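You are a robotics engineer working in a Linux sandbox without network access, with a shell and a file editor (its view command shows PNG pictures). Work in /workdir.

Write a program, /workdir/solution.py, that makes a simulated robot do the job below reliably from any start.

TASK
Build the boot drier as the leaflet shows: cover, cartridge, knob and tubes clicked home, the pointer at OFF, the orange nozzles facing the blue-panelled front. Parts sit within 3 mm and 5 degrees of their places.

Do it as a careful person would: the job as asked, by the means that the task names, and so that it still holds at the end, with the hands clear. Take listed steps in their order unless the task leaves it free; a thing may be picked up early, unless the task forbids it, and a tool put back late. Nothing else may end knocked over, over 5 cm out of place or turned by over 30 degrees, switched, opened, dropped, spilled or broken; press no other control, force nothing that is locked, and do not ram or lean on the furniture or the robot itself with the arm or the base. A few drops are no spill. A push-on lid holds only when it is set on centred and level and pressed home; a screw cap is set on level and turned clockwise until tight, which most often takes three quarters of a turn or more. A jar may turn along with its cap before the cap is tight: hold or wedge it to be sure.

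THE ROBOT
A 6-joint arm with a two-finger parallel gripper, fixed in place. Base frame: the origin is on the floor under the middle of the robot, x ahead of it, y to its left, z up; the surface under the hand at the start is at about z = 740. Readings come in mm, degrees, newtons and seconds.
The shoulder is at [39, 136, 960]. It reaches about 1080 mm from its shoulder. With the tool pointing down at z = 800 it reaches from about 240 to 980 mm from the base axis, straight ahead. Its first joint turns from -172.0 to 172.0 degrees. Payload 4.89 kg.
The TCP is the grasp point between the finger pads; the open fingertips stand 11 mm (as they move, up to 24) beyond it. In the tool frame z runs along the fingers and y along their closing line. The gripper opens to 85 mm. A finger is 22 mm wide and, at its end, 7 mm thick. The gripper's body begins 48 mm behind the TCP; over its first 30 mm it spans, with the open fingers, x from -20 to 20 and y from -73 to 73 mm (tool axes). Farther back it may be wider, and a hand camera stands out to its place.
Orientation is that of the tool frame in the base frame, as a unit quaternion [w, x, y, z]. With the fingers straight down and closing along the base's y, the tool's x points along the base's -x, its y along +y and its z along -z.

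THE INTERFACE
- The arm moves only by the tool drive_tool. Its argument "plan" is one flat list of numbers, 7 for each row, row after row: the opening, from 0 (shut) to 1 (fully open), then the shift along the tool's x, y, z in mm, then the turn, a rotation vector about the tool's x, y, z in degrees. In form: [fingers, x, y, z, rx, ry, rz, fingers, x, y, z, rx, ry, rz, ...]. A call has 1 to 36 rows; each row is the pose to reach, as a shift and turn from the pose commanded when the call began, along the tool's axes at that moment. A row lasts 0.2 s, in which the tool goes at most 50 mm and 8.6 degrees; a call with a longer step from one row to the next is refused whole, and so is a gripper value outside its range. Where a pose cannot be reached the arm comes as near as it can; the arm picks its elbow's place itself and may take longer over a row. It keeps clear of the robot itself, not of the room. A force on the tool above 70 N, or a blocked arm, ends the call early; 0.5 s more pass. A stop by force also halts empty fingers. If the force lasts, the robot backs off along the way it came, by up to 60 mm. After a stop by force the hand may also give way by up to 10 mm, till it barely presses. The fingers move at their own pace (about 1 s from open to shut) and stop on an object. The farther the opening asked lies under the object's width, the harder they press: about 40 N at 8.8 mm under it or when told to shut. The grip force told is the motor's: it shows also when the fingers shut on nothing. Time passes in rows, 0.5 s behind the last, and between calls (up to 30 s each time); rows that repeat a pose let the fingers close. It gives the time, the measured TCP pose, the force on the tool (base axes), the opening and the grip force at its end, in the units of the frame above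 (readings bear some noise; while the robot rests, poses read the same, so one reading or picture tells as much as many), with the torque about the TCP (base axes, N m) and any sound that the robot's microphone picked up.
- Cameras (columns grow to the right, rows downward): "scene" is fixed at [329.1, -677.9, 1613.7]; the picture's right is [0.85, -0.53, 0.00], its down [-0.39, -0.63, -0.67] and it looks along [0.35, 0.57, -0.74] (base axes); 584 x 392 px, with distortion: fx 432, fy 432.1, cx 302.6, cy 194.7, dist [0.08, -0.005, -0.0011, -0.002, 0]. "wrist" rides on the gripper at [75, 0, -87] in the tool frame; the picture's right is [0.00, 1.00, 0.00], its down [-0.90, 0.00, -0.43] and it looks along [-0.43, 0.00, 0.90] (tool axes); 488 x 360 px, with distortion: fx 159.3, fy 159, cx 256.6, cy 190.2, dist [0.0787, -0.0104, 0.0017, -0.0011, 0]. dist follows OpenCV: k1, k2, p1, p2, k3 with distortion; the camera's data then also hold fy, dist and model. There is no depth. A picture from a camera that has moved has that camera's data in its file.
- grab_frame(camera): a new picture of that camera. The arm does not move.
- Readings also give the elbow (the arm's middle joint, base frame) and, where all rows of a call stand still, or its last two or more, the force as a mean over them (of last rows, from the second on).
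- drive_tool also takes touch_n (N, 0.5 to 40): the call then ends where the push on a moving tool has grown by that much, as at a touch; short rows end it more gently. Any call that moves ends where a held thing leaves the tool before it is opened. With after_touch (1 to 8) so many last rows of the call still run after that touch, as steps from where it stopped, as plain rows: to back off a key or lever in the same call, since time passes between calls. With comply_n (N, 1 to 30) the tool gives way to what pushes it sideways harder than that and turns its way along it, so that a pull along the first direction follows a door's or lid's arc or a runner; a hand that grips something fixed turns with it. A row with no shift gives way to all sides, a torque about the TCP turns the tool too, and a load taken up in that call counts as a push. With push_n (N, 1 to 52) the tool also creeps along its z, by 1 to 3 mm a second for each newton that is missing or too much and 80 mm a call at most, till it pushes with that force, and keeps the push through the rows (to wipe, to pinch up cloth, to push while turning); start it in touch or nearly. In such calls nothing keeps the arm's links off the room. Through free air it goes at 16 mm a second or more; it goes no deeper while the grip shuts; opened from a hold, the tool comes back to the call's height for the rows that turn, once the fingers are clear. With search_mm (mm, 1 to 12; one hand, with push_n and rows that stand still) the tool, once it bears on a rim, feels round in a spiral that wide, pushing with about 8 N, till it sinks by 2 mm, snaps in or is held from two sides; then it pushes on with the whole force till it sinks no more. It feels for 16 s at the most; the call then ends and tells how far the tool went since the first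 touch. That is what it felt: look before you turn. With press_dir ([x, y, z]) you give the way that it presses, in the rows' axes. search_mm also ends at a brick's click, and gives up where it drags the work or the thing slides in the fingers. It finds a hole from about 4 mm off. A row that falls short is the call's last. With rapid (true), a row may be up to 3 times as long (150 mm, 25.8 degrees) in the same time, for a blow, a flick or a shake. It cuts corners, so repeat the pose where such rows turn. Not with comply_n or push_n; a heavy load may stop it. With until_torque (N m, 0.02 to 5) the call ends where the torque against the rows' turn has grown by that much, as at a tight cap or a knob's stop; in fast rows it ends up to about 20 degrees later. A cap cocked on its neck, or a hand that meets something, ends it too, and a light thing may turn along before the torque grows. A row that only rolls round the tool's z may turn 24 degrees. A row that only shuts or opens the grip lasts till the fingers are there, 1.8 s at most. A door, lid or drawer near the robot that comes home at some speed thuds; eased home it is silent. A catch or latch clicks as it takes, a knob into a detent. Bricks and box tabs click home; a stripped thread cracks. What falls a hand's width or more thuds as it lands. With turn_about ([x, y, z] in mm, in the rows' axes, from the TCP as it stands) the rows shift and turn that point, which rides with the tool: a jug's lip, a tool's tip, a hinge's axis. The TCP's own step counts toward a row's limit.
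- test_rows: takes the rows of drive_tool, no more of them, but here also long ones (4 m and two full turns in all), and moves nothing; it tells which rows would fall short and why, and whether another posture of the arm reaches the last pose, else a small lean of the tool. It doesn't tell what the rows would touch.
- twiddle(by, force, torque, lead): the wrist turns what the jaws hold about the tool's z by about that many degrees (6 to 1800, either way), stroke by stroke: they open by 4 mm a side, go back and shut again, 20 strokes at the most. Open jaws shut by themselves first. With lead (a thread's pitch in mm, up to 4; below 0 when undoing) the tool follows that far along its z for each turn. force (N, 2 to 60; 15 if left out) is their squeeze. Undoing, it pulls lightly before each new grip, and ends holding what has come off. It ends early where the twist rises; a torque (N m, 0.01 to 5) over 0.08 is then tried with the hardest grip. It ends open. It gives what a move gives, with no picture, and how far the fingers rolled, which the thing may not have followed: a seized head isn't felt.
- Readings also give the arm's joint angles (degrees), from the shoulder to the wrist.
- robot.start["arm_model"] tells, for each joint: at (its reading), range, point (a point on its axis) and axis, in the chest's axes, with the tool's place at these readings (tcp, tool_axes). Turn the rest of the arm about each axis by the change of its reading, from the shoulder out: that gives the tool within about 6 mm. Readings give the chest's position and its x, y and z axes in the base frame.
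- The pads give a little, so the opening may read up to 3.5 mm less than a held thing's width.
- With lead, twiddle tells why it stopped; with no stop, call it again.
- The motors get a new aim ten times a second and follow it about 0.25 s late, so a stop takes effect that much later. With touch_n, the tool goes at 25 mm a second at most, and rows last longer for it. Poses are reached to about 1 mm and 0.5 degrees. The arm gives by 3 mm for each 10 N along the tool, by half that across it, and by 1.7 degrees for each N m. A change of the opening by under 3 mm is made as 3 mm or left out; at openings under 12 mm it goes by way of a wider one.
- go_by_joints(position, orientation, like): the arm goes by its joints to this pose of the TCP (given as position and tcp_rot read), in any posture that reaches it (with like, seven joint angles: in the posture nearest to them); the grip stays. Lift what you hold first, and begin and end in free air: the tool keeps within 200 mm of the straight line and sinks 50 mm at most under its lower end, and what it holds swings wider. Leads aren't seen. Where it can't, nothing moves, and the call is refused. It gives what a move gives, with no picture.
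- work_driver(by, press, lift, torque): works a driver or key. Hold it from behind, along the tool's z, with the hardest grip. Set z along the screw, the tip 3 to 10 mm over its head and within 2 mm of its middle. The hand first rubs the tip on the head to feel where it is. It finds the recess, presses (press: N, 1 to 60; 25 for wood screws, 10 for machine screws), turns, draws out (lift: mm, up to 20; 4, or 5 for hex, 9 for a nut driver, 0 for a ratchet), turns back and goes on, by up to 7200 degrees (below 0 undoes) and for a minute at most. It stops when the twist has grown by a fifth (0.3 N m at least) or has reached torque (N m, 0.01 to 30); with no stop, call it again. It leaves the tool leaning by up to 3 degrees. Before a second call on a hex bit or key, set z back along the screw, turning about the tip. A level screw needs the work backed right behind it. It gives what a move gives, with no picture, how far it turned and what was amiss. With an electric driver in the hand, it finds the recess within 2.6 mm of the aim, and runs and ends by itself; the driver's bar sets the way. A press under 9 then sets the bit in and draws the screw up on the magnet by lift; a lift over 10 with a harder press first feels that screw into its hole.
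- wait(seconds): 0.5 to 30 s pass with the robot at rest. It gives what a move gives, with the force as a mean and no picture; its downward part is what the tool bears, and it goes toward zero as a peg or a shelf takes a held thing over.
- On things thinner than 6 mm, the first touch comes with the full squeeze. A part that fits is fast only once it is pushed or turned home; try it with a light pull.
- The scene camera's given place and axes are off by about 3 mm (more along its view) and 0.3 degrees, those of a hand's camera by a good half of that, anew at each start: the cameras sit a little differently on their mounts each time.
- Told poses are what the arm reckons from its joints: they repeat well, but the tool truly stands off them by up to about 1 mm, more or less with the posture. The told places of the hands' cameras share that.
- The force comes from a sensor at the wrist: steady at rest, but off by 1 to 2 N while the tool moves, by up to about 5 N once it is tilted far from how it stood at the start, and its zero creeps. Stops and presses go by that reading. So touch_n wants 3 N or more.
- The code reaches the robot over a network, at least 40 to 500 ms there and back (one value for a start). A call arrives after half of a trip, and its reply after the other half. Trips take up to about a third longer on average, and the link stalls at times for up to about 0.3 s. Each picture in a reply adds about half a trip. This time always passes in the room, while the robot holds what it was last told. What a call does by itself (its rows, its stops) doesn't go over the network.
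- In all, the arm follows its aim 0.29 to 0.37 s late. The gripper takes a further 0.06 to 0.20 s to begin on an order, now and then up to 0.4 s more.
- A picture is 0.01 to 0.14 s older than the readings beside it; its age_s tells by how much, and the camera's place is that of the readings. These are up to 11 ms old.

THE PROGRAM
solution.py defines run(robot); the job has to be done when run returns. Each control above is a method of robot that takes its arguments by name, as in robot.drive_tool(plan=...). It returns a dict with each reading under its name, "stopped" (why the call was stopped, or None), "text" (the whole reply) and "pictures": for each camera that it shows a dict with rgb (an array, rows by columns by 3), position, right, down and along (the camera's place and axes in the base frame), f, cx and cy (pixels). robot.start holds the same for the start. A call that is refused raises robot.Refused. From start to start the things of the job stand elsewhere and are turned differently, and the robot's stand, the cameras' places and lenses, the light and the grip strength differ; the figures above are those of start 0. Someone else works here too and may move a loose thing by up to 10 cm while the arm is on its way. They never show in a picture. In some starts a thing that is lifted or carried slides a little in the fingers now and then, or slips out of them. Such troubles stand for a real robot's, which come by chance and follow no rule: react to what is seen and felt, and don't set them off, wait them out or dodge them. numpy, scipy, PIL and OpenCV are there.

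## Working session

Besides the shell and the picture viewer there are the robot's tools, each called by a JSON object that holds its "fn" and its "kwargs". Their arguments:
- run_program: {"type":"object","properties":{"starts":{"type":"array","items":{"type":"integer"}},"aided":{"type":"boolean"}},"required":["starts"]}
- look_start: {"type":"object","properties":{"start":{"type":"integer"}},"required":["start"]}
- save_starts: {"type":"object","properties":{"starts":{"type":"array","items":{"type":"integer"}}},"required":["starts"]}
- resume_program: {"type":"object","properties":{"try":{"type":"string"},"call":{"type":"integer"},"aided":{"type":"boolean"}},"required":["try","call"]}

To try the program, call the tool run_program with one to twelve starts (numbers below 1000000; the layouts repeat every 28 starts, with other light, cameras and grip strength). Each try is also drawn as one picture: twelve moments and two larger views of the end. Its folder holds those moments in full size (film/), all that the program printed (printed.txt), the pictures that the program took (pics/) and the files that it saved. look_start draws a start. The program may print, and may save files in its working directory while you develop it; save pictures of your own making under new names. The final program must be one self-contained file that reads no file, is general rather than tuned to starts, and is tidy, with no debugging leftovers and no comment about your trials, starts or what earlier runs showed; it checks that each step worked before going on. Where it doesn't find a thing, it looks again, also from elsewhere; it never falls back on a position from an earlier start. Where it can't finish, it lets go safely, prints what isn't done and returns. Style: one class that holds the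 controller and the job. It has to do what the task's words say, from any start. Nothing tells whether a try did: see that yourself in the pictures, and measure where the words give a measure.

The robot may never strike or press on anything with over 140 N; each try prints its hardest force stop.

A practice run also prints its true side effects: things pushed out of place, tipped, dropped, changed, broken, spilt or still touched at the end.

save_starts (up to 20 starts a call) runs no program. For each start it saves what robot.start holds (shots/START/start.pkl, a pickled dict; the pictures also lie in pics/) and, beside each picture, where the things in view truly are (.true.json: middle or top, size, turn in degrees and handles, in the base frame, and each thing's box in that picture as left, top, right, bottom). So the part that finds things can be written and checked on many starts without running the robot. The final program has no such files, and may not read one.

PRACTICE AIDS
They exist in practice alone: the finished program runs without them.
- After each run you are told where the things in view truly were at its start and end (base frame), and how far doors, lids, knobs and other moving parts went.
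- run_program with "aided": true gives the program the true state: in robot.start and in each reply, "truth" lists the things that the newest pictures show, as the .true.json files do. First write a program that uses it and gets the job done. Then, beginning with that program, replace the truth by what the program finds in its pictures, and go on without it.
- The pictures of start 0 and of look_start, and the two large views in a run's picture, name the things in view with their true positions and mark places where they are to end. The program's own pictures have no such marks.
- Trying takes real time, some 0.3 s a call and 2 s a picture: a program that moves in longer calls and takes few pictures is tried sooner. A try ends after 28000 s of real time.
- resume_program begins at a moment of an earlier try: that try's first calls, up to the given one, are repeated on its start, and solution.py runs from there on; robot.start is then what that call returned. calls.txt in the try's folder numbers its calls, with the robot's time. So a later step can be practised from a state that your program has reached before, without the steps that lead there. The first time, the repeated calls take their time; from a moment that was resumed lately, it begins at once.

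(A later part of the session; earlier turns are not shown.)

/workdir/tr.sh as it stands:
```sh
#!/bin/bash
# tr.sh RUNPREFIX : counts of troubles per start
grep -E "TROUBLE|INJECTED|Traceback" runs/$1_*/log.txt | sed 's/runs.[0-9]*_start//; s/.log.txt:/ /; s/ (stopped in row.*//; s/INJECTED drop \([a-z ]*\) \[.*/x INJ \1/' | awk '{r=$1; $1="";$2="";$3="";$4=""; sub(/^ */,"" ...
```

```bash
cd /workdir && cat src/1_shapes.py src/3_arm.py
```

```text
"""Builds the boot drier: filter, cover, cartridge, knob, long tubes, nozzles, short tubes, caps.

Everything is found in the hand camera's pictures by fitting the parts' known shapes to them.
Lengths are in mm, angles in degrees, poses are 4 x 4 matrices in the robot's base frame.
"""
from types import SimpleNamespace as Record

import cv2
import numpy as np
from scipy import ndimage
from scipy.spatial import cKDTree
from scipy.spatial.transform import Rotation

X, Y, Z = np.eye(3)


# ---------------------------------------------------------------- poses and solids

def shift(*offset):
    pose = np.eye(4)
    pose[:3, 3] = np.hstack(offset)
    return pose


def turn(vector):
    pose = np.eye(4)
    pose[:3, :3] = cv2.Rodrigues(np.radians(np.asarray(vector, float)))[0]
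    return pose


def inverse(pose):
    return np.linalg.inv(pose)


def carry(pose, points):
    return np.asarray(points) @ pose[:3, :3].T + pose[:3, 3]


def rotation_of(pose):
    return Rotation.from_matrix(pose[..., :3, :3]).as_rotvec(degrees=True)


def angle_between(a, b):
    return np.degrees(np.arccos(np.clip(np.dot(a, b) / np.linalg.norm(a) / np.linalg.norm(b), -1, 1)))


def heading(vector):
    return np.degrees(np.arctan2(vector[1], vector[0]))


def wrap(angle):
    return (angle + 180) % 360 - 180


def ring(radius, z, x=0.0, y=0.0):
    a = np.arange(40) * np.pi / 20
    return np.c_[x + radius * np.cos(a), y + radius * np.sin(a), np.full(len(a), z)]


def oblong(length, width, z, x=0.0, y=0.0):
    return np.array([[x + i * length / 2, y + j * width / 2, z] for i in (-1, 1) for j in (-1, 1)])


def drum(radius, z0, z1, x=0.0, y=0.0):
    return Record(pose=shift(x, y, (z0 + z1) / 2), half=np.array([radius, (z1 - z0) / 2]))


def block(length, width, z0, z1, x=0.0, y=0.0):
    return Record(pose=shift(x, y, (z0 + z1) / 2), half=np.array([length, width, z1 - z0]) / 2)


def placed(solids, pose):
    return [Record(pose=pose @ s.pose, half=s.half) for s in solids]


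def distance_to(solids, points):
    """Signed distance from each point to the nearest of the solids."""
    points = np.asarray(points, float)
    flat = points.reshape(-1, 3)
    nearest = np.full(len(flat), 1e3)
    for solid in solids:
        q = (flat - solid.pose[:3, 3]) @ solid.pose[:3, :3]
        if len(solid.half) == 2:
            q = np.c_[np.hypot(q[:, 0], q[:, 1]), q[:, 2]]
        q = (np.abs(q) - solid.half).T
        nearest = np.minimum(nearest, np.sqrt((np.maximum(q, 0) ** 2).sum(0)) + np.minimum(q.max(0), 0))
    return nearest.reshape(points.shape[:-1])


# ---------------------------------------------------------------- the hand

OPEN = 85.0
PLAY = 16.0


def fingertip(opening):
    """How far the fingertips stand beyond the TCP."""
    return min(57.15 * np.sqrt(1 - ((opening / 2 - 5) / 57.15) ** 2) - 31.9, 24.2)


def hand_outline(opening):
    """Convex pieces that cover what the hand's camera sees of the hand."""
    y, z = opening / 2, fingertip(opening)
    pad = [(y, z), (y + 8, z), (y, z - 40), (y + 15, z - 40), (y + 14, z - 18)]
    follower = [(y, z - 37), (y + 15, z - 36), (y + 27, z - 42), (y + 40, z - 75), (y, z - 55)]
    link = [(y - 1, z - 46), (y + 14, z - 42), (y + 42, z - 72), (y + 42, -95), (5, -95), (5, -80)]
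    pieces = [np.array([(x, side * b, c) for b, c in profile for x in (-half, half)], float)
              for profile, half in ((pad, 11.5), (follower, 14), (link, 20)) for side in (-1, 1)]
    return pieces + [np.vstack([oblong(60, 76, -58), oblong(78, 80, -95)])]


def hand_balls(opening):
    """Balls (x, y, z, radius) that fill the hand and wrist; the finger pads come first."""
    y, z = min(opening, OPEN) / 2, fingertip(min(opening, OPEN))
    balls = [(x, side * (y + 3.5), z - depth, 3.5)
             for depth in (3.5, 12, 22, 32) for x in (-8, 0, 8) for side in (-1, 1)]
    for side in (-1, 1):
        for x in (-7, 7):
            balls += [(x, side * (y + 7.5), z - 22, 6), (x, side * (y + 9), z - 34, 7),
                      (x, side * (y + 20), z - 49, 10), (x, side * (y + 26), z - 66, 10)]
        for x in (-12, 12):
            balls += [(x, side * (12.7 + k * (y - 5)), -81 + k * (z + 32), 8) for k in (0.3, 0.65, 1)]
        balls += [(0, side * (y / 2 + 32), -76, 21), (0, side * 24, -86, 24)]
    balls += [(0, 0, depth, 40) for depth in (-100, -135, -165, -200)] + [(0, 0, -74, 24)]
    balls += [(0, 0, -245, 52), (0, 0, -280, 48), (-44, 0, -95, 17), (-44, 0, -120, 17),
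              (55, 0, -122, 14), (82, -12, -102, 22), (82, 12, -102, 22)]
    return np.array(balls, float)


PAD_BALLS = 24


# ---------------------------------------------------------------- the kit

ALL_ROUND = range(0, 360, 15)


def outline(pieces, colour):
    """The edge of a thing of this colour that is made of these convex pieces."""
    return Record(hulls=[np.vstack(p) for p in pieces], window=False, colour=colour, sign=0, facing=None, sunk=-1.0)


def mark(hulls, sign, facing=Z):
    """The edge of a dark (sign 1) or bright (sign -1) patch that faces one way, seen through all of the hulls."""
    return Record(hulls=hulls, window=True, colour=None, sign=sign, facing=facing, sunk=-1.0)


def grips(centres, width, reaches, spins=(0,), flat=np.eye(4), worth=0.0):
    """Grips that close along y through the centres and come from any side round that line."""
    leans = [0, 10, 20, 30, 38, 45, 52, 60, 75, 90, 105, 120, 135, 150, 165]
    return [Record(pose=shift(centre) @ flat @ turn(Z * spin) @ turn(Y * (180 + lean))
                   @ shift(0, 0, reach - fingertip(width)),
                   width=width, cost=worth + 1.5 * i + 0.5 * (reaches[0] - reach))
            for i, centre in enumerate(centres) for reach in reaches for spin in spins
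            for lean in leans + [180] + [-a for a in leans[1:]]]


def shape(name, colour, pieces, solids, holds, rests, spins, marks=(), clicks=False, press_width=0.0, top=None,
          flip=None):
    points = np.vstack([np.vstack(p) for p in pieces])
    low, high = points.min(0), points.max(0)
    grid = np.mgrid[[slice(a - 15, b + 15, 3) for a, b in zip(low, high)]].reshape(3, -1).T
    grid = np.random.default_rng(0).permutation(grid)
    depth = distance_to(solids, grid)
    core = grid[(depth < -3) & (depth > -9)][:70]
    usable = [g for g in holds if distance_to(solids, carry(g.pose, hand_balls(g.width)[PAD_BALLS:, :3])).min() > 4
              and distance_to(solids, carry(g.pose, hand_balls(g.width + PLAY)[:PAD_BALLS, :3])).min() > 6]
    presses = [shift(0, 0, top or high[2]) @ turn(Z * spin) @ turn(Y * (180 + lean))
               @ shift(10 * np.sign(lean), 0, -fingertip(press_width))
               for spin in ALL_ROUND for lean in (0, 10, -10, 20, -20, 30, -30)]
    if flip is None:
        flip = shift(0, 0, high[2]) @ turn(Y * 180)
    return Record(name=name, colour=colour, points=points, solids=solids, height=high[2], core=core, flip=flip,
                  middle=(low + high) / 2, shell=grid[(depth > 7) & (depth < 14)][:110], grips=usable,
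                  features=[outline(pieces, colour), *marks], rests=[turn(r) for r in rests],
                  symmetries=np.array([turn(Z * a) for a in np.arange(spins) * 360 / spins]),
                  clicks=clicks, presses=np.array(presses), press_width=press_width)


ROUND_RESTS = ([0, 0, 0], [0, 90, 0], [0, 180, 0])
BOX_RESTS = ([0, 0, 0], [0, 180, 0], [0, 90, 0], [90, 0, 0])


def tube_shape(name, length):
    neck = length - 18
    pieces = [[ring(18.9, 0), ring(18.9, neck)], [ring(15.7, neck), ring(15.7, length - 1.2), ring(14.5, length)]]
    return shape(name, "dark", pieces,
                 [drum(19, 0, neck), drum(16, neck, length)],
                 grips([Z * (neck - 11), Z * (length / 2 - 10), Z * 12], 38, (11,)), ROUND_RESTS, 24,
                 [mark([ring(13.1, length)], 1)], clicks=True, press_width=22.0)


def nozzle_shape():
    stations = [(20.2, 0, 0, 0), (20.2, 0, 31, 5), (20, -6.5, 45, 30), (17.7, -19, 56.2, 54), (12.8, -51.7, 67.7, 74)]
    rings = [carry(shift(0, y, z) @ turn(X * a), ring(r, 0)) for r, y, z, a in stations]
    solids = []
    for (r0, y0, z0, _), (r1, y1, z1, _) in zip(stations, stations[1:]):
        pose = shift(0, y0, z0) @ turn(X * np.degrees(np.arctan2(y0 - y1, z1 - z0)))
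        solids += placed([drum((r0 + r1) / 2, -4 * (z0 > 0), np.hypot(y1 - y0, z1 - z0))], pose)
    mouth = shift(0, *stations[-1][1:3]) @ turn(X * stations[-1][3])
    holds = (grips([Z * 32, Z * 20], 41, (10,), (90, 270)) + grips([Z * 9], 41, (9,), (0, 180), worth=4.0)
             + grips([(0, -35, 61.8)], 32, (9,), (0, 90, 180, 270), turn(X * 70), worth=12.0))
    openings = [mark([carry(mouth, ring(10.8, 0))], 1, mouth[:3, 2]), mark([ring(16.3, 0)], 1, -Z)]
    chord = mouth[:3, 3] / np.linalg.norm(mouth[:3, 3])
    return shape("nozzle", "orange", list(zip(rings, rings[1:])), solids, holds, ([0, 0, 0], [0, 90, 0], [0, -90, 0]),
                 1, openings, top=70.0, flip=shift(mouth[:3, 3]) @ turn(180 * np.cross(X, chord)))


def box_grips(length, width, height, level, reaches):
    ends = [[0, 0, level], [0, 0, height / 2]] + [[s * (length / 2 - 14), 0, height / 2] for s in (-1, 1)]
    holds = grips(ends, width, reaches, (0, 180))
    holds += grips([[0, s * (width / 2 - 14), height / 2] for s in (-1, 1)], height, reaches[:1], (0, 180),
                   turn(X * 90), worth=4.0)
    if length < OPEN - 10:
        holds += grips(ends[:2], length, reaches, (90, 270), worth=3.0)
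    return holds


FILTER = shape("filter", "white", [[oblong(71.6, 43.6, 0), oblong(71.2, 43.2, 22)]], [block(72, 44, 0, 22)],
               box_grips(72, 44, 22, 14, (8, 4)), BOX_RESTS, 2, [mark([oblong(71, 43, 22)], 0)])
COVER = shape("cover", "blue", [[oblong(86, 58, 0), oblong(86, 58, 28)]], [block(86, 58, 0, 28)],
              box_grips(86, 58, 28, 18, (10,)), BOX_RESTS, 2,
              [mark([oblong(3.5, 38, 28, x)], 1) for x in (-30, 0, 30)], clicks=True)
CARTRIDGE = shape("cartridge", "green", [[ring(14, 0), ring(14, 34)], [ring(16, 34), ring(16, 44), ring(14, 46)]],
                  [drum(14, 0, 34), drum(16, 34, 46)],
                  grips([Z * 40], 32, (16, 8)) + grips([Z * 14], 28, (10, 6), worth=5.0),
                  ([0, 0, 0], [0, 87, 0], [0, 180, 0]), 24, clicks=True)
KNOB = shape("knob", "dark", [[ring(17.8, 0), ring(17.8, 18.8)]], [drum(18, 0, 20)],
             grips([Z * 11], 36, (7, 2), ALL_ROUND), ROUND_RESTS, 1,
             [mark([oblong(3.3, 15.5, 21.1, 0, 9.75)], -1)], clicks=True, top=20.0)
CAP = shape("cap", "yellow", [[ring(20.4, 0), ring(20.4, 39.6), ring(18.2, 47), ring(13.5, 53), ring(9, 55)]],
            [drum(20.5, 0, 44), drum(15, 44, 55)], grips([Z * 29, Z * 12], 41, (11,)), ROUND_RESTS, 24)
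LONG_TUBE = tube_shape("long tube", 148)
SHORT_TUBE = tube_shape("short tube", 88)
NOZZLE = nozzle_shape()

# The blower unit's frame: the origin lies on the table under its middle, y points to its back.
DECK = 66.0
BOARD = 8.0
TRAY, SCENT_SOCKET, SHAFT = (0, 45), (-36, -45), (36, -45)
REAR_SOCKETS = ((-105, 52), (105, 52))
FRONT_SOCKETS = ((-112, -50), (112, -50))
UNIT_SOLIDS = ([block(300, 186, 0, DECK), block(80, 52, DECK, 80, *TRAY), drum(18.5, DECK, 80, *SCENT_SOCKET),
                drum(3, DECK, 79, *SHAFT)] + [drum(24.5, DECK, 86, *s) for s in REAR_SOCKETS + FRONT_SOCKETS])
DECK_EDGE = mark([oblong(297.5, 181.5, DECK)], 0)
OPENINGS = {s: mark([ring(19.1, DECK, *s), ring(19.3, 84.7, *s)], 1) for s in REAR_SOCKETS + FRONT_SOCKETS}
OPENINGS[TRAY] = mark([oblong(72.8, 44.8, DECK, *TRAY), oblong(73, 45, 78.7, *TRAY)], 1)
OPENINGS[SCENT_SOCKET] = mark([ring(14.2, 78.8, *SCENT_SOCKET)], 1)

# The leaflet's steps: the part, where it goes, the height of its foot there, how deep it is plugged in,
# and how far it is left to slide down by itself because its seat has no room for the fingers.
STEPS = [Record(kind=kind, pose=shift(*place, level), depth=depth, slide=slide) for kind, places, level, depth, slide in (
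    (FILTER, [TRAY], DECK, 14, 9), (COVER, [TRAY], DECK, 14, 0), (CARTRIDGE, [SCENT_SOCKET], DECK, 14, 0),
    (KNOB, [SHAFT], DECK, 14, 0), (LONG_TUBE, REAR_SOCKETS, DECK, 20, 0), (NOZZLE, REAR_SOCKETS, DECK + 130, 18, 0),
    (SHORT_TUBE, FRONT_SOCKETS, DECK, 20, 0), (CAP, FRONT_SOCKETS, DECK + 70, 18, 0)) for place in places]


# ---------------------------------------------------------------- the arm

SHOULDER = np.array([60.0, 0.0, 960.0])
UPPER_ARM, FOREARM, SIDESTEP, WRIST, HAND = 425.0, 392.0, 134.0, 100.0, 242.0
DOWN = turn(Y * 180)
ARM_RADII = [52] * 4 + [50, 54, 58, 62, 75] + [82] * 12


def joints_for(tools):
    """Rows of swing, shoulder, elbow and the hand's pitch, lean and roll, in radians."""
    tools = np.reshape(tools, (-1, 4, 4))
    x, y, z = (tools[:, :3, 3] - HAND * tools[:, :3, 2] - SHOULDER).T
    swing = np.arctan2(y, x) - np.arcsin(SIDESTEP / np.maximum(np.hypot(x, y), SIDESTEP))
    m = Rotation.from_rotvec(-swing[:, None] * Z).as_matrix() @ tools[:, :3, :3] @ DOWN[:3, :3]
    pitch, roll = np.arctan2(m[:, 0, 2], m[:, 2, 2]), np.arctan2(m[:, 1, 0], m[:, 1, 1])
    lean = -np.arcsin(np.clip(m[:, 1, 2], -1, 1))
    out, up = x * np.cos(swing) + y * np.sin(swing) - WRIST * np.cos(pitch), z + WRIST * np.sin(pitch)
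    elbow = np.arccos(np.clip((out ** 2 + up ** 2 - UPPER_ARM ** 2 - FOREARM ** 2) / (2 * UPPER_ARM * FOREARM), -1, 1))
    shoulder = np.arctan2(out, up) - np.arctan2(FOREARM * np.sin(elbow), UPPER_ARM + FOREARM * np.cos(elbow))
    return np.c_[swing, shoulder, elbow, pitch, lean, roll]


def joint_margin(joints):
    """How far (degrees) the joints are from the ends of the ranges that the job keeps to."""
    degrees = np.degrees(joints)
    return np.minimum(degrees - (-160, -60, 12, -75, -65, -173), (160, 108, 158, 60, 65, 173) - degrees).min(1)


def arm_points(joints):
    """The middle of the wrist, then the centres of balls that fill its first link, forearm, elbow and upper arm."""
    swing, shoulder, elbow, pitch = joints[:, :4].T
    ahead = np.c_[np.cos(swing), np.sin(swing), 0 * swing]
    left = np.cross(Z, ahead)

    def link(angle):
        return np.sin(angle)[:, None] * ahead + np.cos(angle)[:, None] * Z

    upper_arm, forearm, wrist = link(shoulder), link(shoulder + elbow), link(pitch + np.pi / 2)
    bend = SHOULDER + UPPER_ARM * upper_arm
    end = bend + FOREARM * forearm
    points = [end + SIDESTEP * left + WRIST * wrist, end + SIDESTEP * left - 15 * wrist, end + 65 * left, end - 5 * left]
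    points += [end - back * forearm for back in (70, 150, 230, 310, FOREARM)]
    points += [bend + out * left - back * upper_arm for out in (70, 125, 180) for back in (0, 55, 110, 165)]
    return np.stack(points, axis=1)


def tools_at(joints):
    tools = np.tile(np.eye(4), (len(joints), 1, 1))
    tools[:, :3, :3] = (Rotation.from_rotvec(joints[:, :1] * Z)
                        * Rotation.from_euler("YXZ", joints[:, 3:])).as_matrix() @ DOWN[:3, :3]
    tools[:, :3, 3] = arm_points(joints)[:, 0] + HAND * tools[:, :3, 2]
    return tools


def straight(start, goal, step):
    """Poses along the straight line from one pose to another, at most step apart."""
    way, twist = goal[:3, 3] - start[:3, 3], rotation_of(inverse(start) @ goal)
    count = int(max(np.linalg.norm(way) / step, np.linalg.norm(twist) / min(step, 6))) + 1
    return np.array([shift(way * k / count) @ start @ turn(twist * k / count) for k in range(1, count + 1)])


def swinging(start, goal):
    """Poses from one pose to another as the joints turn evenly."""
    first, last = joints_for([start, goal])
    probe = tools_at(np.linspace(first, last, 21))
    steps = inverse(probe[:-1]) @ probe[1:]
    count = int(20 * max(np.linalg.norm(steps[:, :3, 3], axis=1).max() / 40,
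                         np.linalg.norm(rotation_of(steps), axis=1).max() / 7)) + 1
    return tools_at(np.linspace(first, last, count + 1)[1:])


def raised(pose, level, way):
    """The pose drawn back along a way up to a level, and in towards the shoulder as far as reach demands."""
    pose = shift(way * (level - pose[2, 3]) / max(way[2], 0.5)) @ pose
    inward = (SHOULDER - pose[:3, 3]) * (1, 1, 0)
    choices = np.array([shift(inward * share) @ pose for share in np.arange(0, 0.5, 0.01)])
    return choices[np.argmax(joints_for(choices)[:, 2] > np.radians(14))]


def hand_down(position, yaw, lean=0.0):
    return shift(position) @ turn(Z * yaw) @ DOWN @ turn(Y * lean)
```

```bash
cd /workdir && cat src/2_vision.py
```

```text
# ---------------------------------------------------------------- pictures

# Hues as (log red/green, log blue/green), with the table's top as neutral.
HUES = {"orange": (0.54, -0.83), "yellow": (0.10, -1.03), "blue": (-0.32, 0.47), "green": (-0.64, -0.43)}


def ramp(value, low, high):
    return np.clip((value - low) / (high - low), 0, 1)


def neutral_colour(images):
    """The colour of the table's top: the commonest bright and pale one."""
    pixels = np.vstack([image[:len(image) // 2].reshape(-1, 3) for image in images]) + 1e-3
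    pale = pixels[np.ptp(pixels, axis=1) < 0.25 * pixels.max(1)]
    pale = pale[pale[:, 1] >= np.percentile(pale[:, 1], 40)]
    warmth = pale[:, 1] / pale[:, 2]
    return np.median(pale[warmth >= np.percentile(warmth, 35)], axis=0)


def make_view(picture, white, mount=np.eye(4), tool=None, opening=OPEN):
    """A picture without distortion, with its camera's pose and a mask of what the hand leaves free."""
    u, _, vt = np.linalg.svd(np.array([picture["right"], picture["down"], picture["along"]], float).T)
    told = shift(picture["position"])
    told[:3, :3] = u @ vt
    given = np.array([[picture["f"], 0, picture["cx"]], [0, picture.get("fy", picture["f"]), picture["cy"]],
                      [0, 0, 1]], float)
    rows, columns = picture["rgb"].shape[:2]
    size = (int(columns * 1.15), int(rows * 1.15))
    lens = np.array([[1.25 * picture["f"], 0, 1.15 * picture["cx"]], [0, 1.25 * picture["f"], 1.15 * picture["cy"]],
                     [0, 0, 1]], float)
    mx, my = cv2.initUndistortRectifyMap(given, np.array(picture.get("dist", np.zeros(5)), float), None, lens,
                                         size, cv2.CV_32FC1)
    rgb = cv2.remap(picture["rgb"].astype(np.float32), mx, my, cv2.INTER_CUBIC, borderMode=cv2.BORDER_REPLICATE)
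    free = ((mx > 1) & (my > 1) & (mx < columns - 2) & (my < rows - 2)).astype(np.uint8)
    view = Record(raw=np.maximum(rgb, 0) + 2, white=white, told=told, pose=told @ mount, lens=lens, maps={})
    if tool is not None:
        for piece in hand_outline(opening):
            corners = project(view, carry(tool, piece), 6.0)
            cv2.fillConvexPoly(free, cv2.convexHull(np.round(corners).astype(np.int32)), 0)
    view.free = cv2.erode(free, np.ones((5, 5), np.uint8)).astype(np.float32)
    return view


def project(view, points, nearest=1.0):
    q = (np.asarray(points) - view.pose[:3, 3]) @ view.pose[:3, :3]
    return q[..., :2] / np.maximum(q[..., 2:], nearest) * view.lens[0, 0] + view.lens[:2, 2]


def sample(image, pixels):
    pixels = np.asarray(pixels, np.float32)
    table = pixels[None] if pixels.ndim == 2 else pixels
    values = cv2.remap(image, table[..., 0], table[..., 1], cv2.INTER_LINEAR)
    return values[0] if pixels.ndim == 2 else values


def picture_map(view, name):
    """The balanced picture ("rgb"), or how much each pixel looks like a named colour, from 0 to 1."""
    if name not in view.maps:
        if name == "rgb":
            value = view.raw / view.white
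        else:
            r, g, b = cv2.split(np.log(cv2.GaussianBlur(picture_map(view, "rgb"), (0, 0), 0.8)))
            red, blue = r - g, b - g
            if name in HUES:
                hue = np.array(HUES[name]) / np.dot(HUES[name], HUES[name])
                along, across = red * hue[0] + blue * hue[1], red * hue[1] - blue * hue[0]
                least = 0.55 if name == "orange" else 0.35
                value = ramp(along, least, least + 0.2) * ramp(np.abs(across) / np.maximum(along, 0.1), 0.38, 0.22)
            elif name == "dark":
                bluish = 0.2 * ramp(blue - red, 0.14, 0.26)
                value = ramp(g - bluish, -0.42, -0.67) * ramp(np.hypot(red + 0.07, blue - 0.1), 0.33, 0.2)
            elif name == "wood":
                value = ramp(red - blue, 0.12, 0.2) * ramp(red, 0.02, 0.06) * ramp(blue, -0.05, -0.1) * ramp(blue, -0.7, -0.5)
            elif name == "pale":
                value = ramp(g, -0.65, -0.4) * ramp(np.hypot(red, blue - 0.03), 0.22, 0.12)
            else:
                value = (ramp(cv2.GaussianBlur(blue, (0, 0), 1.2), 0.01, 0.03) * ramp(g, -0.5, -0.12)
                         * ramp(np.hypot(red, blue - 0.05), 0.14, 0.08))
        view.maps[name] = value.astype(np.float32)
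    return view.maps[name]


def level_to_picture(view, corner, step, z):
    """The homography from a grid on a level plane to a view's pixels."""
    grid = np.array([[step, 0, corner[0]], [0, step, corner[1]], [0, 0, z], [0, 0, 1]])
    return view.lens @ inverse(view.pose)[:3] @ grid


def votes(views, colour, corner, step, cells, z):
    """For each cell of a level grid, the share of the views that show this colour there."""
    total, count = np.zeros((2, cells, cells), np.float32)
    flags = cv2.INTER_LINEAR | cv2.WARP_INVERSE_MAP
    index = np.arange(cells, dtype=np.float32)
    for view in views:
        h = level_to_picture(view, corner, step, z)
        ahead = h[2, 0] * index + h[2, 1] * index[:, None] + h[2, 2] > 20
        free = cv2.warpPerspective(view.free, h, (cells, cells), flags=flags) * ahead
        total += free * cv2.warpPerspective(picture_map(view, colour), h, (cells, cells), flags=flags)
        count += free
    return total / np.maximum(count, min(2, len(views)) * 0.75)


def search(views, template, poses, centre, radius, step, count):
    """Slides a template of (colour, points, weight) over the table in each pose; gives its best places."""
    margin = int(max(np.linalg.norm(points, axis=1).max() for _, points, _ in template) / step) + 2
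    span = 2 * int(radius / step) + 1
    corner = np.asarray(centre[:2]) - (span // 2 + margin) * step
    planes = {}
    best, which = np.full((span, span), -9, np.float32), np.zeros((span, span), int)
    for k, pose in enumerate(poses):
        score = np.zeros((span, span), np.float32)
        for colour, points, weight in template:
            points = carry(pose, points)
            for (i, j), z in zip(np.round(points[:, :2] / step).astype(int) + margin, 6 * np.round(points[:, 2] / 6)):
                if (colour, z) not in planes:
                    planes[colour, z] = votes(views, colour, corner, step, span + 2 * margin, z)
                score += weight / len(points) * planes[colour, z][j:j + span, i:i + span]
        which[score > best] = k
        best = np.maximum(best, score)
    found = []
    for _ in range(count):
        j, i = np.unravel_index(best.argmax(), best.shape)
        found.append((best[j, i], shift(corner + (np.array([i, j]) + margin) * step, 0) @ poses[which[j, i]]))
        cv2.circle(best, (int(i), int(j)), int(28 / step), -9, -1)
    return found


# ---------------------------------------------------------------- fitting shapes to pictures

def contour(view, feature, pose):
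    """Points along a feature's edge (in its own frame) and the edge's outward normals in the picture."""
    eye = carry(inverse(pose), view.pose[:3, 3])
    nothing = np.zeros((0, 3)), np.zeros((0, 2))
    if feature.facing is not None and angle_between(eye - feature.hulls[0].mean(0), feature.facing) > 72:
        return nothing
    polygons = []
    for hull in feature.hulls:
        world = carry(pose, hull)
        if ((world - view.pose[:3, 3]) @ view.pose[:3, 2]).min() < 20:
            return nothing
        pixels = project(view, world)
        order = cv2.convexHull(pixels.astype(np.float32), returnPoints=False)[:, 0]
        sides = np.roll(pixels[order], -1, 0) - pixels[order]
        lengths = np.linalg.norm(sides, axis=1) + 1e-9
        polygons.append((hull[order], pixels[order], sides, lengths, sides[:, ::-1] * [1, -1] / lengths[:, None]))
    points, normals = [], []
    for k, (corners, pixels, sides, lengths, outward) in enumerate(polygons):
        ends = np.r_[0, np.cumsum(lengths)]
        along = np.arange(0.5, ends[-1], max(2.5, ends[-1] / 120))
        i = np.searchsorted(ends, along, "right") - 1
        part = ((along - ends[i]) / lengths[i])[:, None]
        here = pixels[i] + part * sides[i]
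        spots = corners[i] + part * (np.roll(corners, -1, 0)[i] - corners[i])
        keep = spots[:, 2] > feature.sunk
        for m, (_, others, _, _, beyond) in enumerate(polygons):
            if m != k:
                outside = (here @ beyond.T - (others * beyond).sum(1)).max(1)
                keep &= outside < -0.7 if feature.window else outside > (0.05 if m < k else -0.05)
        points.append(spots[keep])
        normals.append(outward[i][keep])
    return np.vstack(points), np.vstack(normals)


def hidden(view, points, solids):
    """Which points lie behind the solids, seen from the view."""
    rays = view.pose[:3, 3] - points
    rays /= np.linalg.norm(rays, axis=1)[:, None]
    middle = points.mean(0) + np.arange(0, 260, 20)[:, None] * rays.mean(0)
    spread = np.linalg.norm(points - points.mean(0), axis=1).max() + 15
    near = [s for s in solids if distance_to([s], middle).min() < spread]
    return distance_to(near, points[:, None] + rays[:, None] * np.arange(8, 260, 12)[:, None]).min(1) < -1


def find_edges(view, feature, pose, reach, blockers):
    """Looks across a feature's expected edge, up to reach steps each way, for the edge in the picture.

    A step is a pixel or, close to the camera, as many pixels as cover 0.7 mm.
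    """
    points, normals = contour(view, feature, pose)
    if len(points):
        pixels = project(view, carry(pose, points))
        depth = (carry(pose, points) - view.pose[:3, 3]) @ view.pose[:3, 2]
        normals = normals * np.maximum(0.7 * view.lens[0, 0] / depth, 1)[:, None]
        keep = np.minimum(sample(view.free, pixels + normals), sample(view.free, pixels - normals)) > 0.99
        if keep.any():
            keep &= ~hidden(view, carry(pose, points), blockers)
        points, normals, pixels = points[keep], normals[keep], pixels[keep]
    if len(points) < 4:
        return None
    offsets = np.arange(-reach - 2.5, reach + 2.6, 0.5)
    lines = pixels[:, None] + normals[:, None] * offsets[:, None]
    sideways = (normals[:, ::-1] * [1, -1])[:, None]
    colours = sum(sample(picture_map(view, "rgb"), lines + k * sideways) for k in (-1.2, 0, 1.2)) / 3
    blur = max(0.9 * (reach - 2), 0.01)
    colours = ndimage.gaussian_filter1d(colours, blur, axis=1, mode="nearest")
    slope = (colours[:, 6:-2] - colours[:, 2:-6]) * (0.5 + 0.15 * blur)
    strength = slope.mean(2) * feature.sign if feature.sign else np.sqrt((slope ** 2).mean(2))
    merit = strength * np.exp(-0.5 * (offsets[4:-4] / (reach + 0.5)) ** 2) * (sample(view.free, lines)[:, 4:-4] > 0.99)
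    inside = outside = np.ones(len(points))
    if feature.colour == "white":
        inside = sample(picture_map(view, "pale"), lines)[:, :5].max(1)
    elif feature.colour:
        like = sample(picture_map(view, feature.colour), lines)
        inside, outside = like[:, :5].max(1), 1 - like[:, -5]
        merit = merit * (0.1 + like[:, :-8]) * (1.25 - like[:, 8:])
    peaks = (strength[:, 1:-1] >= strength[:, :-2]) & (strength[:, 1:-1] > strength[:, 2:])
    rows, k = np.arange(len(points)), (merit[:, 1:-1] * peaks).argmax(1) + 1
    before, top, after = strength[rows, k - 1], strength[rows, k], strength[rows, k + 1]
    offset = offsets[4:-4][k] + 0.25 * np.clip((before - after) / np.minimum(before - 2 * top + after, -1e-9), -1, 1)
    weight = ramp(top, 0.008, 0.03) * peaks[rows, k - 1] * (merit[rows, k] > 0)
    return Record(view=view, feature=feature, points=points, across=normals / (normals ** 2).sum(1)[:, None],
                  offset=offset, weight=weight, inside=inside, outside=outside, found=pixels + normals * offset[:, None])


def fit(views, features, pose, pivot, slack, axes=np.eye(4), reaches=(6, 4, 3, 2, 1.5), blockers=(), mount=None):
    """Moves a pose until its features lie on the pictures' edges.

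    slack tells how freely it may shift along and turn about the given axes. Blur makes outlines and
    patches look a little larger or smaller than they are, so that is fitted too; with mount, so is the
    camera's pose on the hand. The score runs from 0 (nothing fits) to 1.
    """
    about = shift(carry(pose, pivot) - axes[:3, 3]) @ axes
    local = inverse(about) @ pose
    slack = np.r_[slack, [2, 2, 3, 0.25, 0.25, 0.25] if mount is not None else [], 0.35, 0.35]
    x = np.zeros(len(slack))

    def state(values):
        if mount is not None:
            for view in views:
                view.pose = view.told @ shift(values[6:9]) @ turn(values[9:12])
        return about @ shift(values[:3]) @ turn(values[3:6]) @ local

    def swell(values, window):
        return np.where(window, values[-2], values[-1] - 0.35)

    def misses(values):
        now = state(values)
        return np.hstack([((project(e.view, carry(now, e.points)) - e.found) * e.across).sum(1)
                          + swell(values, e.feature.window) for e in edges])

    for reach in (*reaches, None):
        now = state(x)
        edges = [find_edges(v, f, now, reach or 2.0, blockers) for v in views for f in features]
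        edges = [e for e in edges if e]
        if not edges:
            return Record(pose=pose, score=0.0, marks=0.0, count=0, mount=mount)
        weight = np.hstack([e.weight for e in edges])
        if reach is None:
            break
        miss = misses(x)
        slopes = np.array([(misses(x + d) - miss) / 0.01 for d in 0.01 * np.eye(len(x))]).T
        change = np.zeros(len(x))
        for _ in range(4):
            w = 0.3 * weight / (1 + ((miss + slopes @ change) / (0.3 * reach)) ** 2) / (0.15 + 0.2 * reach) ** 2
            change = -np.linalg.solve(slopes.T @ (slopes * w[:, None]) + np.diag(slack ** -2.0),
                                      slopes.T @ (w * miss) + x / slack ** 2)
        x = x + change
    offset, inside, outside = (np.hstack([getattr(e, name) for e in edges]) for name in ("offset", "inside", "outside"))
    marked = np.hstack([[e.feature.window] * len(e.weight) for e in edges])
    support = weight * np.exp(-0.5 * ((offset - np.clip(swell(x, marked), -1, 0.6)) / 0.8) ** 2)
    return Record(pose=now, count=len(weight), marks=support[marked].mean() - 0.4 if marked.any() else 0.0,
                  score=support.mean() * np.sqrt(inside.mean() * outside.mean()) * ramp(len(weight), 5, 25),
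                  mount=shift(x[6:9]) @ turn(x[9:12]) if mount is not None else None)


def point_knob(views, pose):
    """The knob's pose, turned so that its pointer lies on the brightest spoke of its top."""
    angles = np.arange(0, 360, 3)
    spokes = np.array([carry(pose @ turn(Z * a), [(0, r, 21) for r in (6, 9, 12, 15)]) for a in angles])
    brightness = np.zeros(len(angles))
    for view in views:
        pixels = project(view, spokes)
        seen = sample(view.free, pixels) * sample(picture_map(view, "rgb"), pixels).mean(2)
        brightness += np.median(seen, axis=1) / np.linalg.norm(view.pose[:3, 3] - pose[:3, 3]) ** 2
    return pose @ turn(Z * angles[brightness.argmax()])


def fit_part(views, kind, pose, pivot, slack, **options):
    if kind.name == "knob":
        pose = point_knob(views, fit(views, kind.features[:1], pose, pivot, slack, **options).pose)
        options["reaches"] = (3, 2, 1.5)
    return fit(views, kind.features, pose, pivot, slack, **options)


def levelled(kind, pose):
    """The nearest pose in which the part could rest on a level floor."""
    spins = [turn(Z * a) for a in ALL_ROUND] if kind is KNOB else kind.symmetries
    up = max((pose[:3, :3] @ (rest @ spin)[2, :3] for rest in kind.rests for spin in spins), key=lambda u: u[2])
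    axis = np.cross(up, Z)
    middle = carry(pose, kind.middle)
    return shift(middle) @ turn(axis / (np.linalg.norm(axis) + 1e-9) * angle_between(up, Z)) @ shift(-middle) @ pose


def foot(kind, pose):
    return carry(pose, kind.points)[:, 2].min()


def refit_part(views, kind, pose, floors, blockers, freedom=4.0):
    """The best fit near a pose: resting on one of the floors or, where that clearly fits better, tilted or end for end."""
    fits = []
    for doubt, flip in ((0.0, np.eye(4)), (0.03, kind.flip)):
        tilted = fit_part(views, kind, pose @ flip, kind.middle, (freedom,) * 3 + (2 * freedom,) * 3, blockers=blockers)
        fits.append((tilted, doubt + 0.07))
        level = levelled(kind, pose @ flip)
        for floor in floors:
            if abs(floor - foot(kind, level)) < 12:
                fits.append((fit_part(views, kind, shift(0, 0, floor - foot(kind, level)) @ level, kind.middle,
                                      (freedom, freedom, 0.1, 0.05, 0.05, 2 * freedom), blockers=blockers), doubt))
    return max(fits, key=lambda f: f[0].score + 0.4 * f[0].marks - f[1])[0]


def resting(kind, rest, yaw, floor):
    """The pose of a part that rests on a floor with its middle over the origin."""
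    pose = turn(Z * yaw) @ rest @ shift(-kind.middle)
    return shift(0, 0, floor - foot(kind, pose)) @ pose


def rest_yaws(kind, rest):
    upright = abs(rest[2, 2]) > 0.99
    if upright and (len(kind.symmetries) > 2 or kind is KNOB):
        return [0]
    return range(0, 180 if len(kind.symmetries) == 2 else 360, 12)


def part_template(kind, rest):
    """Where a resting part shows its colour and where not; only its upper face tells a white part from the table."""
    core, shell = kind.core - kind.middle, kind.shell - kind.middle
    if kind.colour == "white":
        up = rest[2, :3]
        top = ((kind.points - kind.middle) @ up).max()
        core, shell = (points + np.outer(top - points @ up, up) for points in (core, shell))
        shell = shell[distance_to(kind.solids, shell + kind.middle) > 6]
    return [(kind.colour, core, 1.0), (kind.colour, shell, -0.7)]


def resting_poses(views, kind, rests, floor, centre, radius, count):
    """Where a part that rests on a floor in one of these ways would match the colours, each with its score."""
    found = []
    for rest in rests:
        poses = [resting(kind, rest, yaw, floor) @ shift(kind.middle) for yaw in rest_yaws(kind, rest)]
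        found += [(score * (1.0 if rest is kind.rests[0] else 0.92), pose @ shift(-kind.middle))
                  for score, pose in search(views, part_template(kind, rest), poses, centre, radius, 4.0, count)]
    return found


def tumbled_poses(views, kind, table, centre, radius, blockers, count):
    """Where a part at any tilt would fill a blob of its colour, each with its score."""
    step, rng = 4.0, np.random.default_rng(0)
    cells = 2 * int(radius / step) + 30
    corner = np.r_[centre[:2] - step * cells / 2, table + 2]
    volume = np.stack([votes(views, kind.colour, corner[:2], step, cells, corner[2] + step * k).T for k in range(42)], 2)
    blobs = ndimage.uniform_filter(volume, 5) - 0.8 * ndimage.uniform_filter(volume, 15)
    peaks = np.argwhere((blobs == ndimage.maximum_filter(blobs, 11)) & (blobs > 0.1))
    peaks = corner + step * peaks[np.argsort(-blobs[tuple(peaks.T)])]
    points = np.vstack([kind.core, kind.shell]) - kind.middle
    weights = np.r_[np.full(len(kind.core), 1 / len(kind.core)), np.full(len(kind.shell), -0.7 / len(kind.shell))]
    found = []
    for peak in peaks[distance_to(blockers, peaks) > 8][:count]:
        turns = Rotation.random(2000, rng)
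        places = peak - turns.apply(points[rng.integers(len(kind.core), size=len(turns))])
        for spread in (1.0, 0.6, 0.4, 0.25, 0.15, 0.0):
            world = places[:, None] + points @ turns.as_matrix().transpose(0, 2, 1)
            scores = ndimage.map_coordinates(volume, ((world - corner) / step).T, order=1).T @ weights
            best = np.repeat(np.argsort(-scores)[:20], 25)
            turns = Rotation.from_rotvec(rng.normal(0, 0.25 * spread, (len(best), 3))) * turns[best]
            places = places[best] + rng.normal(0, 7 * spread, (len(best), 3))
        found.append((scores.max(), shift(places[0]) @ turn(turns[0].as_rotvec(degrees=True)) @ shift(-kind.middle)))
    return found


def fitted_parts(views, kind, guesses, floors, blockers):
    """The guesses fitted to the pictures, but for those that lie inside other things; the best first."""
    found = []
    for score, pose in guesses:
        if score > 0.15 and np.median(distance_to(blockers, carry(pose, kind.core))) > 0:
            seen = refit_part(views, kind, pose, floors, blockers, 8.0)
            seen.merit = seen.score * score
            if np.median(distance_to(blockers, carry(seen.pose, kind.core))) > 0:
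                found.append(seen)
    return sorted(found, key=lambda f: -f.merit)


def unit_template(done):
    """What the unit looks like once these steps are done."""
    deck = np.array([(x, y, DECK) for x in (-140, -70, 0, 70, 140) for y in (-84, 0, 84) if (x, y) != (0, 84)])
    template = [("pale", deck, 1.5)]
    template += [(s.kind.colour, carry(s.pose, s.kind.core[:10]), 0.4) for s in done if s.kind is not FILTER]
    taken = [tuple(s.pose[:2, 3]) for s in done]
    for place in (TRAY, *REAR_SOCKETS, *FRONT_SOCKETS):
        if place not in taken:
            spots = oblong(44, 12, 72, *place) if place == TRAY else oblong(9, 9, 74, *place)
            template.append(("dark", spots, 0.4))
    return template


def seated_features(step, pose=np.eye(4)):
    """The edges that a part shows in its seat, carried to a pose."""
    sunk = pose[2, 3] + (step.depth + 3 if step.kind in (CARTRIDGE, LONG_TUBE, SHORT_TUBE) else -1)
    return [Record(**{**vars(f), "hulls": [carry(pose, hull) for hull in f.hulls], "sunk": sunk})
            for f in step.kind.features[:1 if step.kind is COVER else None]]


def unit_features(done, begun=()):
    """The unit's deck, its open sockets and the parts that are fixed on it, as features in its frame."""
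    topmost = {tuple(s.pose[:2, 3]): s for s in (*done, *begun)}
    features = [DECK_EDGE] + [feature for place, feature in OPENINGS.items() if place not in topmost]
    for step in done:
        if step.kind is not FILTER and step is topmost[tuple(step.pose[:2, 3])]:
            features += seated_features(step, step.pose)[:1 if step.kind in (KNOB, NOZZLE) else None]
        elif step.kind in (LONG_TUBE, SHORT_TUBE):
            features += seated_features(step, step.pose)[:1]
    return features


def find_unit(views, done, table, centre, radius, blockers=()):
    poses = [shift(0, 0, table) @ turn(Z * yaw) for yaw in range(0, 360, 5)]
    fits = [fit(views, unit_features(done), pose, Z * DECK, (9, 9, 0.01, 0.01, 0.01, 5), reaches=(8, 6, 4, 3, 2),
                blockers=blockers) for _, pose in search(views, unit_template(done), poses, centre, radius, 5.0, 3)]
    return max(fits, key=lambda f: f.score)


def surface_points(views, table):
    """Points on whatever stands on the table, found where neighbouring views match in pattern."""
    def blur(image):
        return cv2.blur(image, (7, 7))

    greys = [np.log(picture_map(v, "rgb")).mean(2).astype(np.float32) for v in views]
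    eyes = np.array([v.pose[:3, 3] for v in views])
    rows, columns = greys[0].shape
    levels = table + np.arange(-18, 300, 6)
    clouds = []
    for view, grey, eye in zip(views, greys, eyes):
        mean = blur(grey)
        contrast = np.sqrt(np.maximum(blur(grey * grey) - mean ** 2, 1e-6))
        partners = np.argsort(np.linalg.norm(eyes - eye, axis=1))[1:5]
        best, height = np.zeros((2, rows, columns), np.float32)
        for z in levels:
            to_level = inverse(level_to_picture(view, (0, 0), 1, z))
            first, second = np.zeros((2, rows, columns), np.float32)
            for k in partners:
                h = level_to_picture(views[k], (0, 0), 1, z) @ to_level
                other, free = (cv2.warpPerspective(image, h, (columns, rows), flags=cv2.INTER_LINEAR | cv2.WARP_INVERSE_MAP)
                               for image in (greys[k], views[k].free))
                level = blur(other)
                match = free * (blur(grey * other) - mean * level) / (
                    contrast * np.sqrt(np.maximum(blur(other * other) - level ** 2, 1e-4)))
                first, second = np.maximum(first, match), np.maximum(second, np.minimum(first, match))
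            height[second > best] = z
            best = np.maximum(best, second)
        v, u = np.nonzero((best > 0.8) & (contrast > 0.04) & (view.free > 0) & (height > table + 16))
        rays = np.c_[u, v, np.ones(len(u))] @ (view.pose[:3, :3] @ inverse(view.lens)).T
        clouds.append(eye + rays * ((height[v, u] - eye[2]) / np.minimum(rays[:, 2], -0.05))[:, None])
    trees = [cKDTree(cloud) for cloud in clouds]
    points = np.vstack(clouds)
    points = points[np.unique(np.round(points / 6), axis=0, return_index=True)[1]]
    seen = sum(tree.query(points, 3, distance_upper_bound=7)[0][:, 2] < 7 for tree in trees)
    return points[seen >= 3]


def find_leaflet(points, table):
    """The slab of a leaflet (420 x 297, leaning back by 30 degrees) that runs through most of the points."""
    best = np.zeros((0, 3))
    for yaw in range(0, 360, 2):
        frame = shift(0, 0, table) @ turn(Z * yaw) @ turn(Y * 30)
        local = carry(inverse(frame), points)
        counts, ends = np.histogram(local[:, 0], np.arange(-1500, 1500, 5))
        local = local[np.abs(local[:, 0] - ends[np.convolve(counts, [1, 1], "valid").argmax() + 1]) < 6]
        if len(local) > len(best):
            best, pose = local, frame
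    if len(best) < 250:
        return []
    best = best[np.abs(best[:, 1] - np.median(best[:, 1])) < 300]
    left, right = np.percentile(best[:, 1], (0.5, 99.5))
    base = np.median(best[:, 0]) * np.tan(np.radians(30))
    return placed([block(30, max(840 - (right - left), 424), base, base + 305, np.median(best[:, 0]) + 13,
                         (left + right) / 2)], pose)
```

```bash
cd /workdir && cat t27.py dev.py t30.py; ls runs
```

```text
# fallen search benchmark: run kind first last
from sol import *; from dev import *
import sys,time
K={k.name:k for k in (FILTER,COVER,CARTRIDGE,KNOB,CAP,LONG_TUBE,SHORT_TUBE,NOZZLE)}
for a in sys.argv[1:]:
    run,name,i,j=a.split(':'); g=load_run(run); D=[g(n) for n in range(int(i),int(j)+1)]; d=D[-1]; V=[x.view for x in D]; k=K[name.replace('_',' ')]
    T=[t for x in D for t in true_of(x,k.name)]
    B=placed(UNIT_SOLIDS,d.unit)+[s for st in STEPS[:d.done] for s in placed(st.kind.solids,d.unit@st.pose)]+[s for p in d.loose for s in placed(p.kind.solids,p.pose)]
    c,r=(d.unit[:3,3],680) if len(V)>4 else (D[1].tool[:3,3],220)
    tb=d.unit[2,3]; fl=tb+np.array([0,8,66])
    for nm,fn in (('tumble',lambda:tumbled_poses(V,k,tb,c,r,B,5)),('rest',lambda:resting_poses(V,k,k.rests,tb+4,c,r,4)+resting_poses(V,k,k.rests,tb+66,d.unit[:3,3],170,3))):
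        t=time.time(); G=fn(); t1=time.time(); F=fitted_parts(V,k,G,fl,B+d.fixtures[:1]); s=''
        for f in F[:4]:
            m=carry(f.pose,k.middle); x=min(T,key=lambda x:np.linalg.norm(m-x['centre'])) if T else None
            s+=f' | s{f.score:.2f} m{f.merit:.2f} '+(f'd{np.linalg.norm(m-x["centre"]):.0f} t{angle_between(f.pose[:3,2],Z):.0f}/{x["tilt"]}' if x else '')
        print(a,nm,s,f'{t1-t:.1f}+{time.time()-t1:.1f}s')
import glob, json, pickle, numpy as np, cv2
def truth(n):
    T={}
    for c in ['scene','wrist']:
        for t in json.load(open(f'/workdir/shots/{n%28}/pics/000_{c}.true.json'))['things']:
            T[(t['name'],tuple(t['centre']))]=t
    return list(T.values())
NAMES={'blower unit':'unit','orange boot nozzle':'nozzle','yellow glove cap':'cap','air filter':'filter','long tube':'long tube','short tube':'short tube','blue filter cover':'cover','green scent cartridge':'cartridge','timer knob':'knob'}
def pic(f):
    d=json.load(open(f[:-4]+'.json')); d['rgb']=cv2.imread(f)[...,::-1].copy(); return d
def pics(run,cam='wrist'):
    return [pic(f) for f in sorted(glob.glob(f'/workdir/runs/{run}/pics/*_{cam}.png'))]
def tool_of(p):
    import sol
    CAM=np.eye(4); CAM[:3,:3]=np.array([[0,1,0],[-0.9024,0,-0.4309],[-0.4309,0,0.9024]]).T; CAM[:3,3]=75,0,-87
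    return sol.make_view(p,np.ones(3)).told@np.linalg.inv(CAM)
def views_of(P,white=None,opening=85,mount=np.eye(4)):
    import sol
    white=sol.neutral_colour([p['rgb']+2. for p in P]) if white is None else white
    return [sol.make_view(p,white,mount,tool_of(p),opening) for p in P]
def show(v,items=(),k=1,mask=True):
    import sol
    I=np.clip(sol.picture_map(v,'rgb')[...,::-1]*190,0,255).astype(np.uint8)
    if mask: I[...,2]=np.where(v.free>0,I[...,2],np.minimum(I[...,2].astype(int)+60,255))
    I=cv2.resize(I,None,fx=k,fy=k,interpolation=cv2.INTER_CUBIC)
    for feats,pose in items:
        for f in feats:
            pts,_=sol.contour(v,f,pose)
            for u in (sol.project(v,sol.carry(pose,pts))+.5)*k-.5: cv2.circle(I,tuple(np.round(u).clip(-1e4,1e4).astype(int)),0 if k<3 else 1,(255,0,255),-1)
    return I
def load_run(run):
    """list of records (index 1..) with view and the state at each look"""
    import sol
    L=pickle.load(open(f'/workdir/runs/{run}/pics.pkl','rb')); F=sorted(glob.glob(f'/workdir/runs/{run}/pics/*_wrist.png'))
    K={k.name:k for k in (sol.FILTER,sol.COVER,sol.CARTRIDGE,sol.KNOB,sol.CAP,sol.LONG_TUBE,sol.SHORT_TUBE,sol.NOZZLE)}
    white=L[-1]['white']; mount=L[-1]['mount']
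    def get(i):
        d=sol.Record(**L[i-1]); d.view=sol.make_view(pic(F[i]),white,mount,d.tool,np.clip(d.width,0,85))
        d.loose=[sol.Record(kind=K[n],pose=p,views=[]) for n,p in d.loose]
        if d.held: d.held=sol.Record(kind=K[d.held[0]],in_hand=d.held[1])
        d.things=[(p.kind.features,p.pose) for p in d.loose]+([(d.held.kind.features,d.tool@d.held.in_hand)] if d.held else [])
        if d.unit is not None: d.things.append((sol.unit_features(sol.STEPS[:d.done]),d.unit))
        return d
    return get
def crop(v,items,point,half=60,k=3):
    import sol
    I=show(v,items,k,False); c=(sol.project(v,np.array(point,float))+.5)*k-.5
    return cv2.getRectSubPix(I,(2*half*k,2*half*k),(float(c[0]),float(c[1])))
def true_of(d,name):
    return [t for t in d.truth if NAMES.get(t['name'])==name]
from sol import *; from dev import *
import sys
g=load_run(sys.argv[1]); out=[]
for i in map(int,sys.argv[2:]):
    d=g(i); I=show(d.view,d.things,1,False); cv2.putText(I,str(i),(5,20),0,.6,(0,0,255),2); out.append(I)
while len(out)%2: out.append(out[0]*0)
cv2.imwrite('tmp/a.png',np.vstack([np.hstack(out[i:i+2]) for i in range(0,len(out),2)]))
002_start1
004_start1
005_start18
006_start18
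007_start1
008_start18
009_start18
010_start0
010_start12
010_start14
010_start20
010_start22
010_start23
010_start26
010_start3
011_start1
011_start18
012_start1
012_start18
013_start18
014_start0
014_start1
014_start18
014_start22
014_start3
015_start1
015_start12
015_start18
015_start20
015_start22
015_start3
015_start5
015_start9
016_start10
016_start11
016_start12
016_start13
016_start15
016_start16
016_start2
016_start20
016_start4
016_start6
016_start7
016_start8
017_start11
```

```bash
cd /workdir && ls -la runs/017_start11 | head; ./tr.sh 017; tail -5 runs/017_start11/log.txt; ./tr.sh 016; grep -h -E "END" runs/016_*/log.txt
```

```text
total 1392
drwxr-xr-x  3 agent agent    4096 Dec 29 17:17 .
drwxr-xr-x 48 agent agent    4096 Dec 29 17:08 ..
-rw-r--r--  1 agent agent    6192 Jan  1  1970 calls.txt
drwxr-xr-x  2 agent agent    4096 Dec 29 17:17 film
-rw-r--r--  1 agent agent 1396489 Jan  1  1970 film.png
-rw-r--r--  1 agent agent    1076 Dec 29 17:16 printed.txt
-rw-r--r--  1 agent agent     114 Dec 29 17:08 solution.py
4: 1x a move was cut short; 1x fingers did not close on cap; 
6: 1x fingers did not close on cover; 
7: 2x cartridge slipped out of fingers; 1x fingers did not close on cartridge; 1x nozzle slipped out of fingers; 11x there is no room to take nozzle; 
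10: 1x blower unit was not where it had been; 1x knob slipped out of fingers; 
11: 6x fingers did not close on cap; 2x a move was cut short; 
16: 10x fingers did not close on cap; 2x a move was cut short; 
 743.8 c321 END 12
1376.6 c471 END 12
 680.4 c294 END 12
 654.0 c295 END 12
 709.7 c305 END 12
1228.3 c469 END 10
 704.2 c293 END 12
 846.8 c308 END 12
 796.6 c337 END 12
 688.3 c287 END 12
 924.2 c397 END 7
 685.5 c297 END 12grep: runs/017_*/log.txt: No such file or directory
tail: cannot open 'runs/017_start11/log.txt' for reading: No such file or directory
```

```bash
cd /workdir && python3 t30.py 016_start7 51 52 53 54
```

```text
(no output)
```

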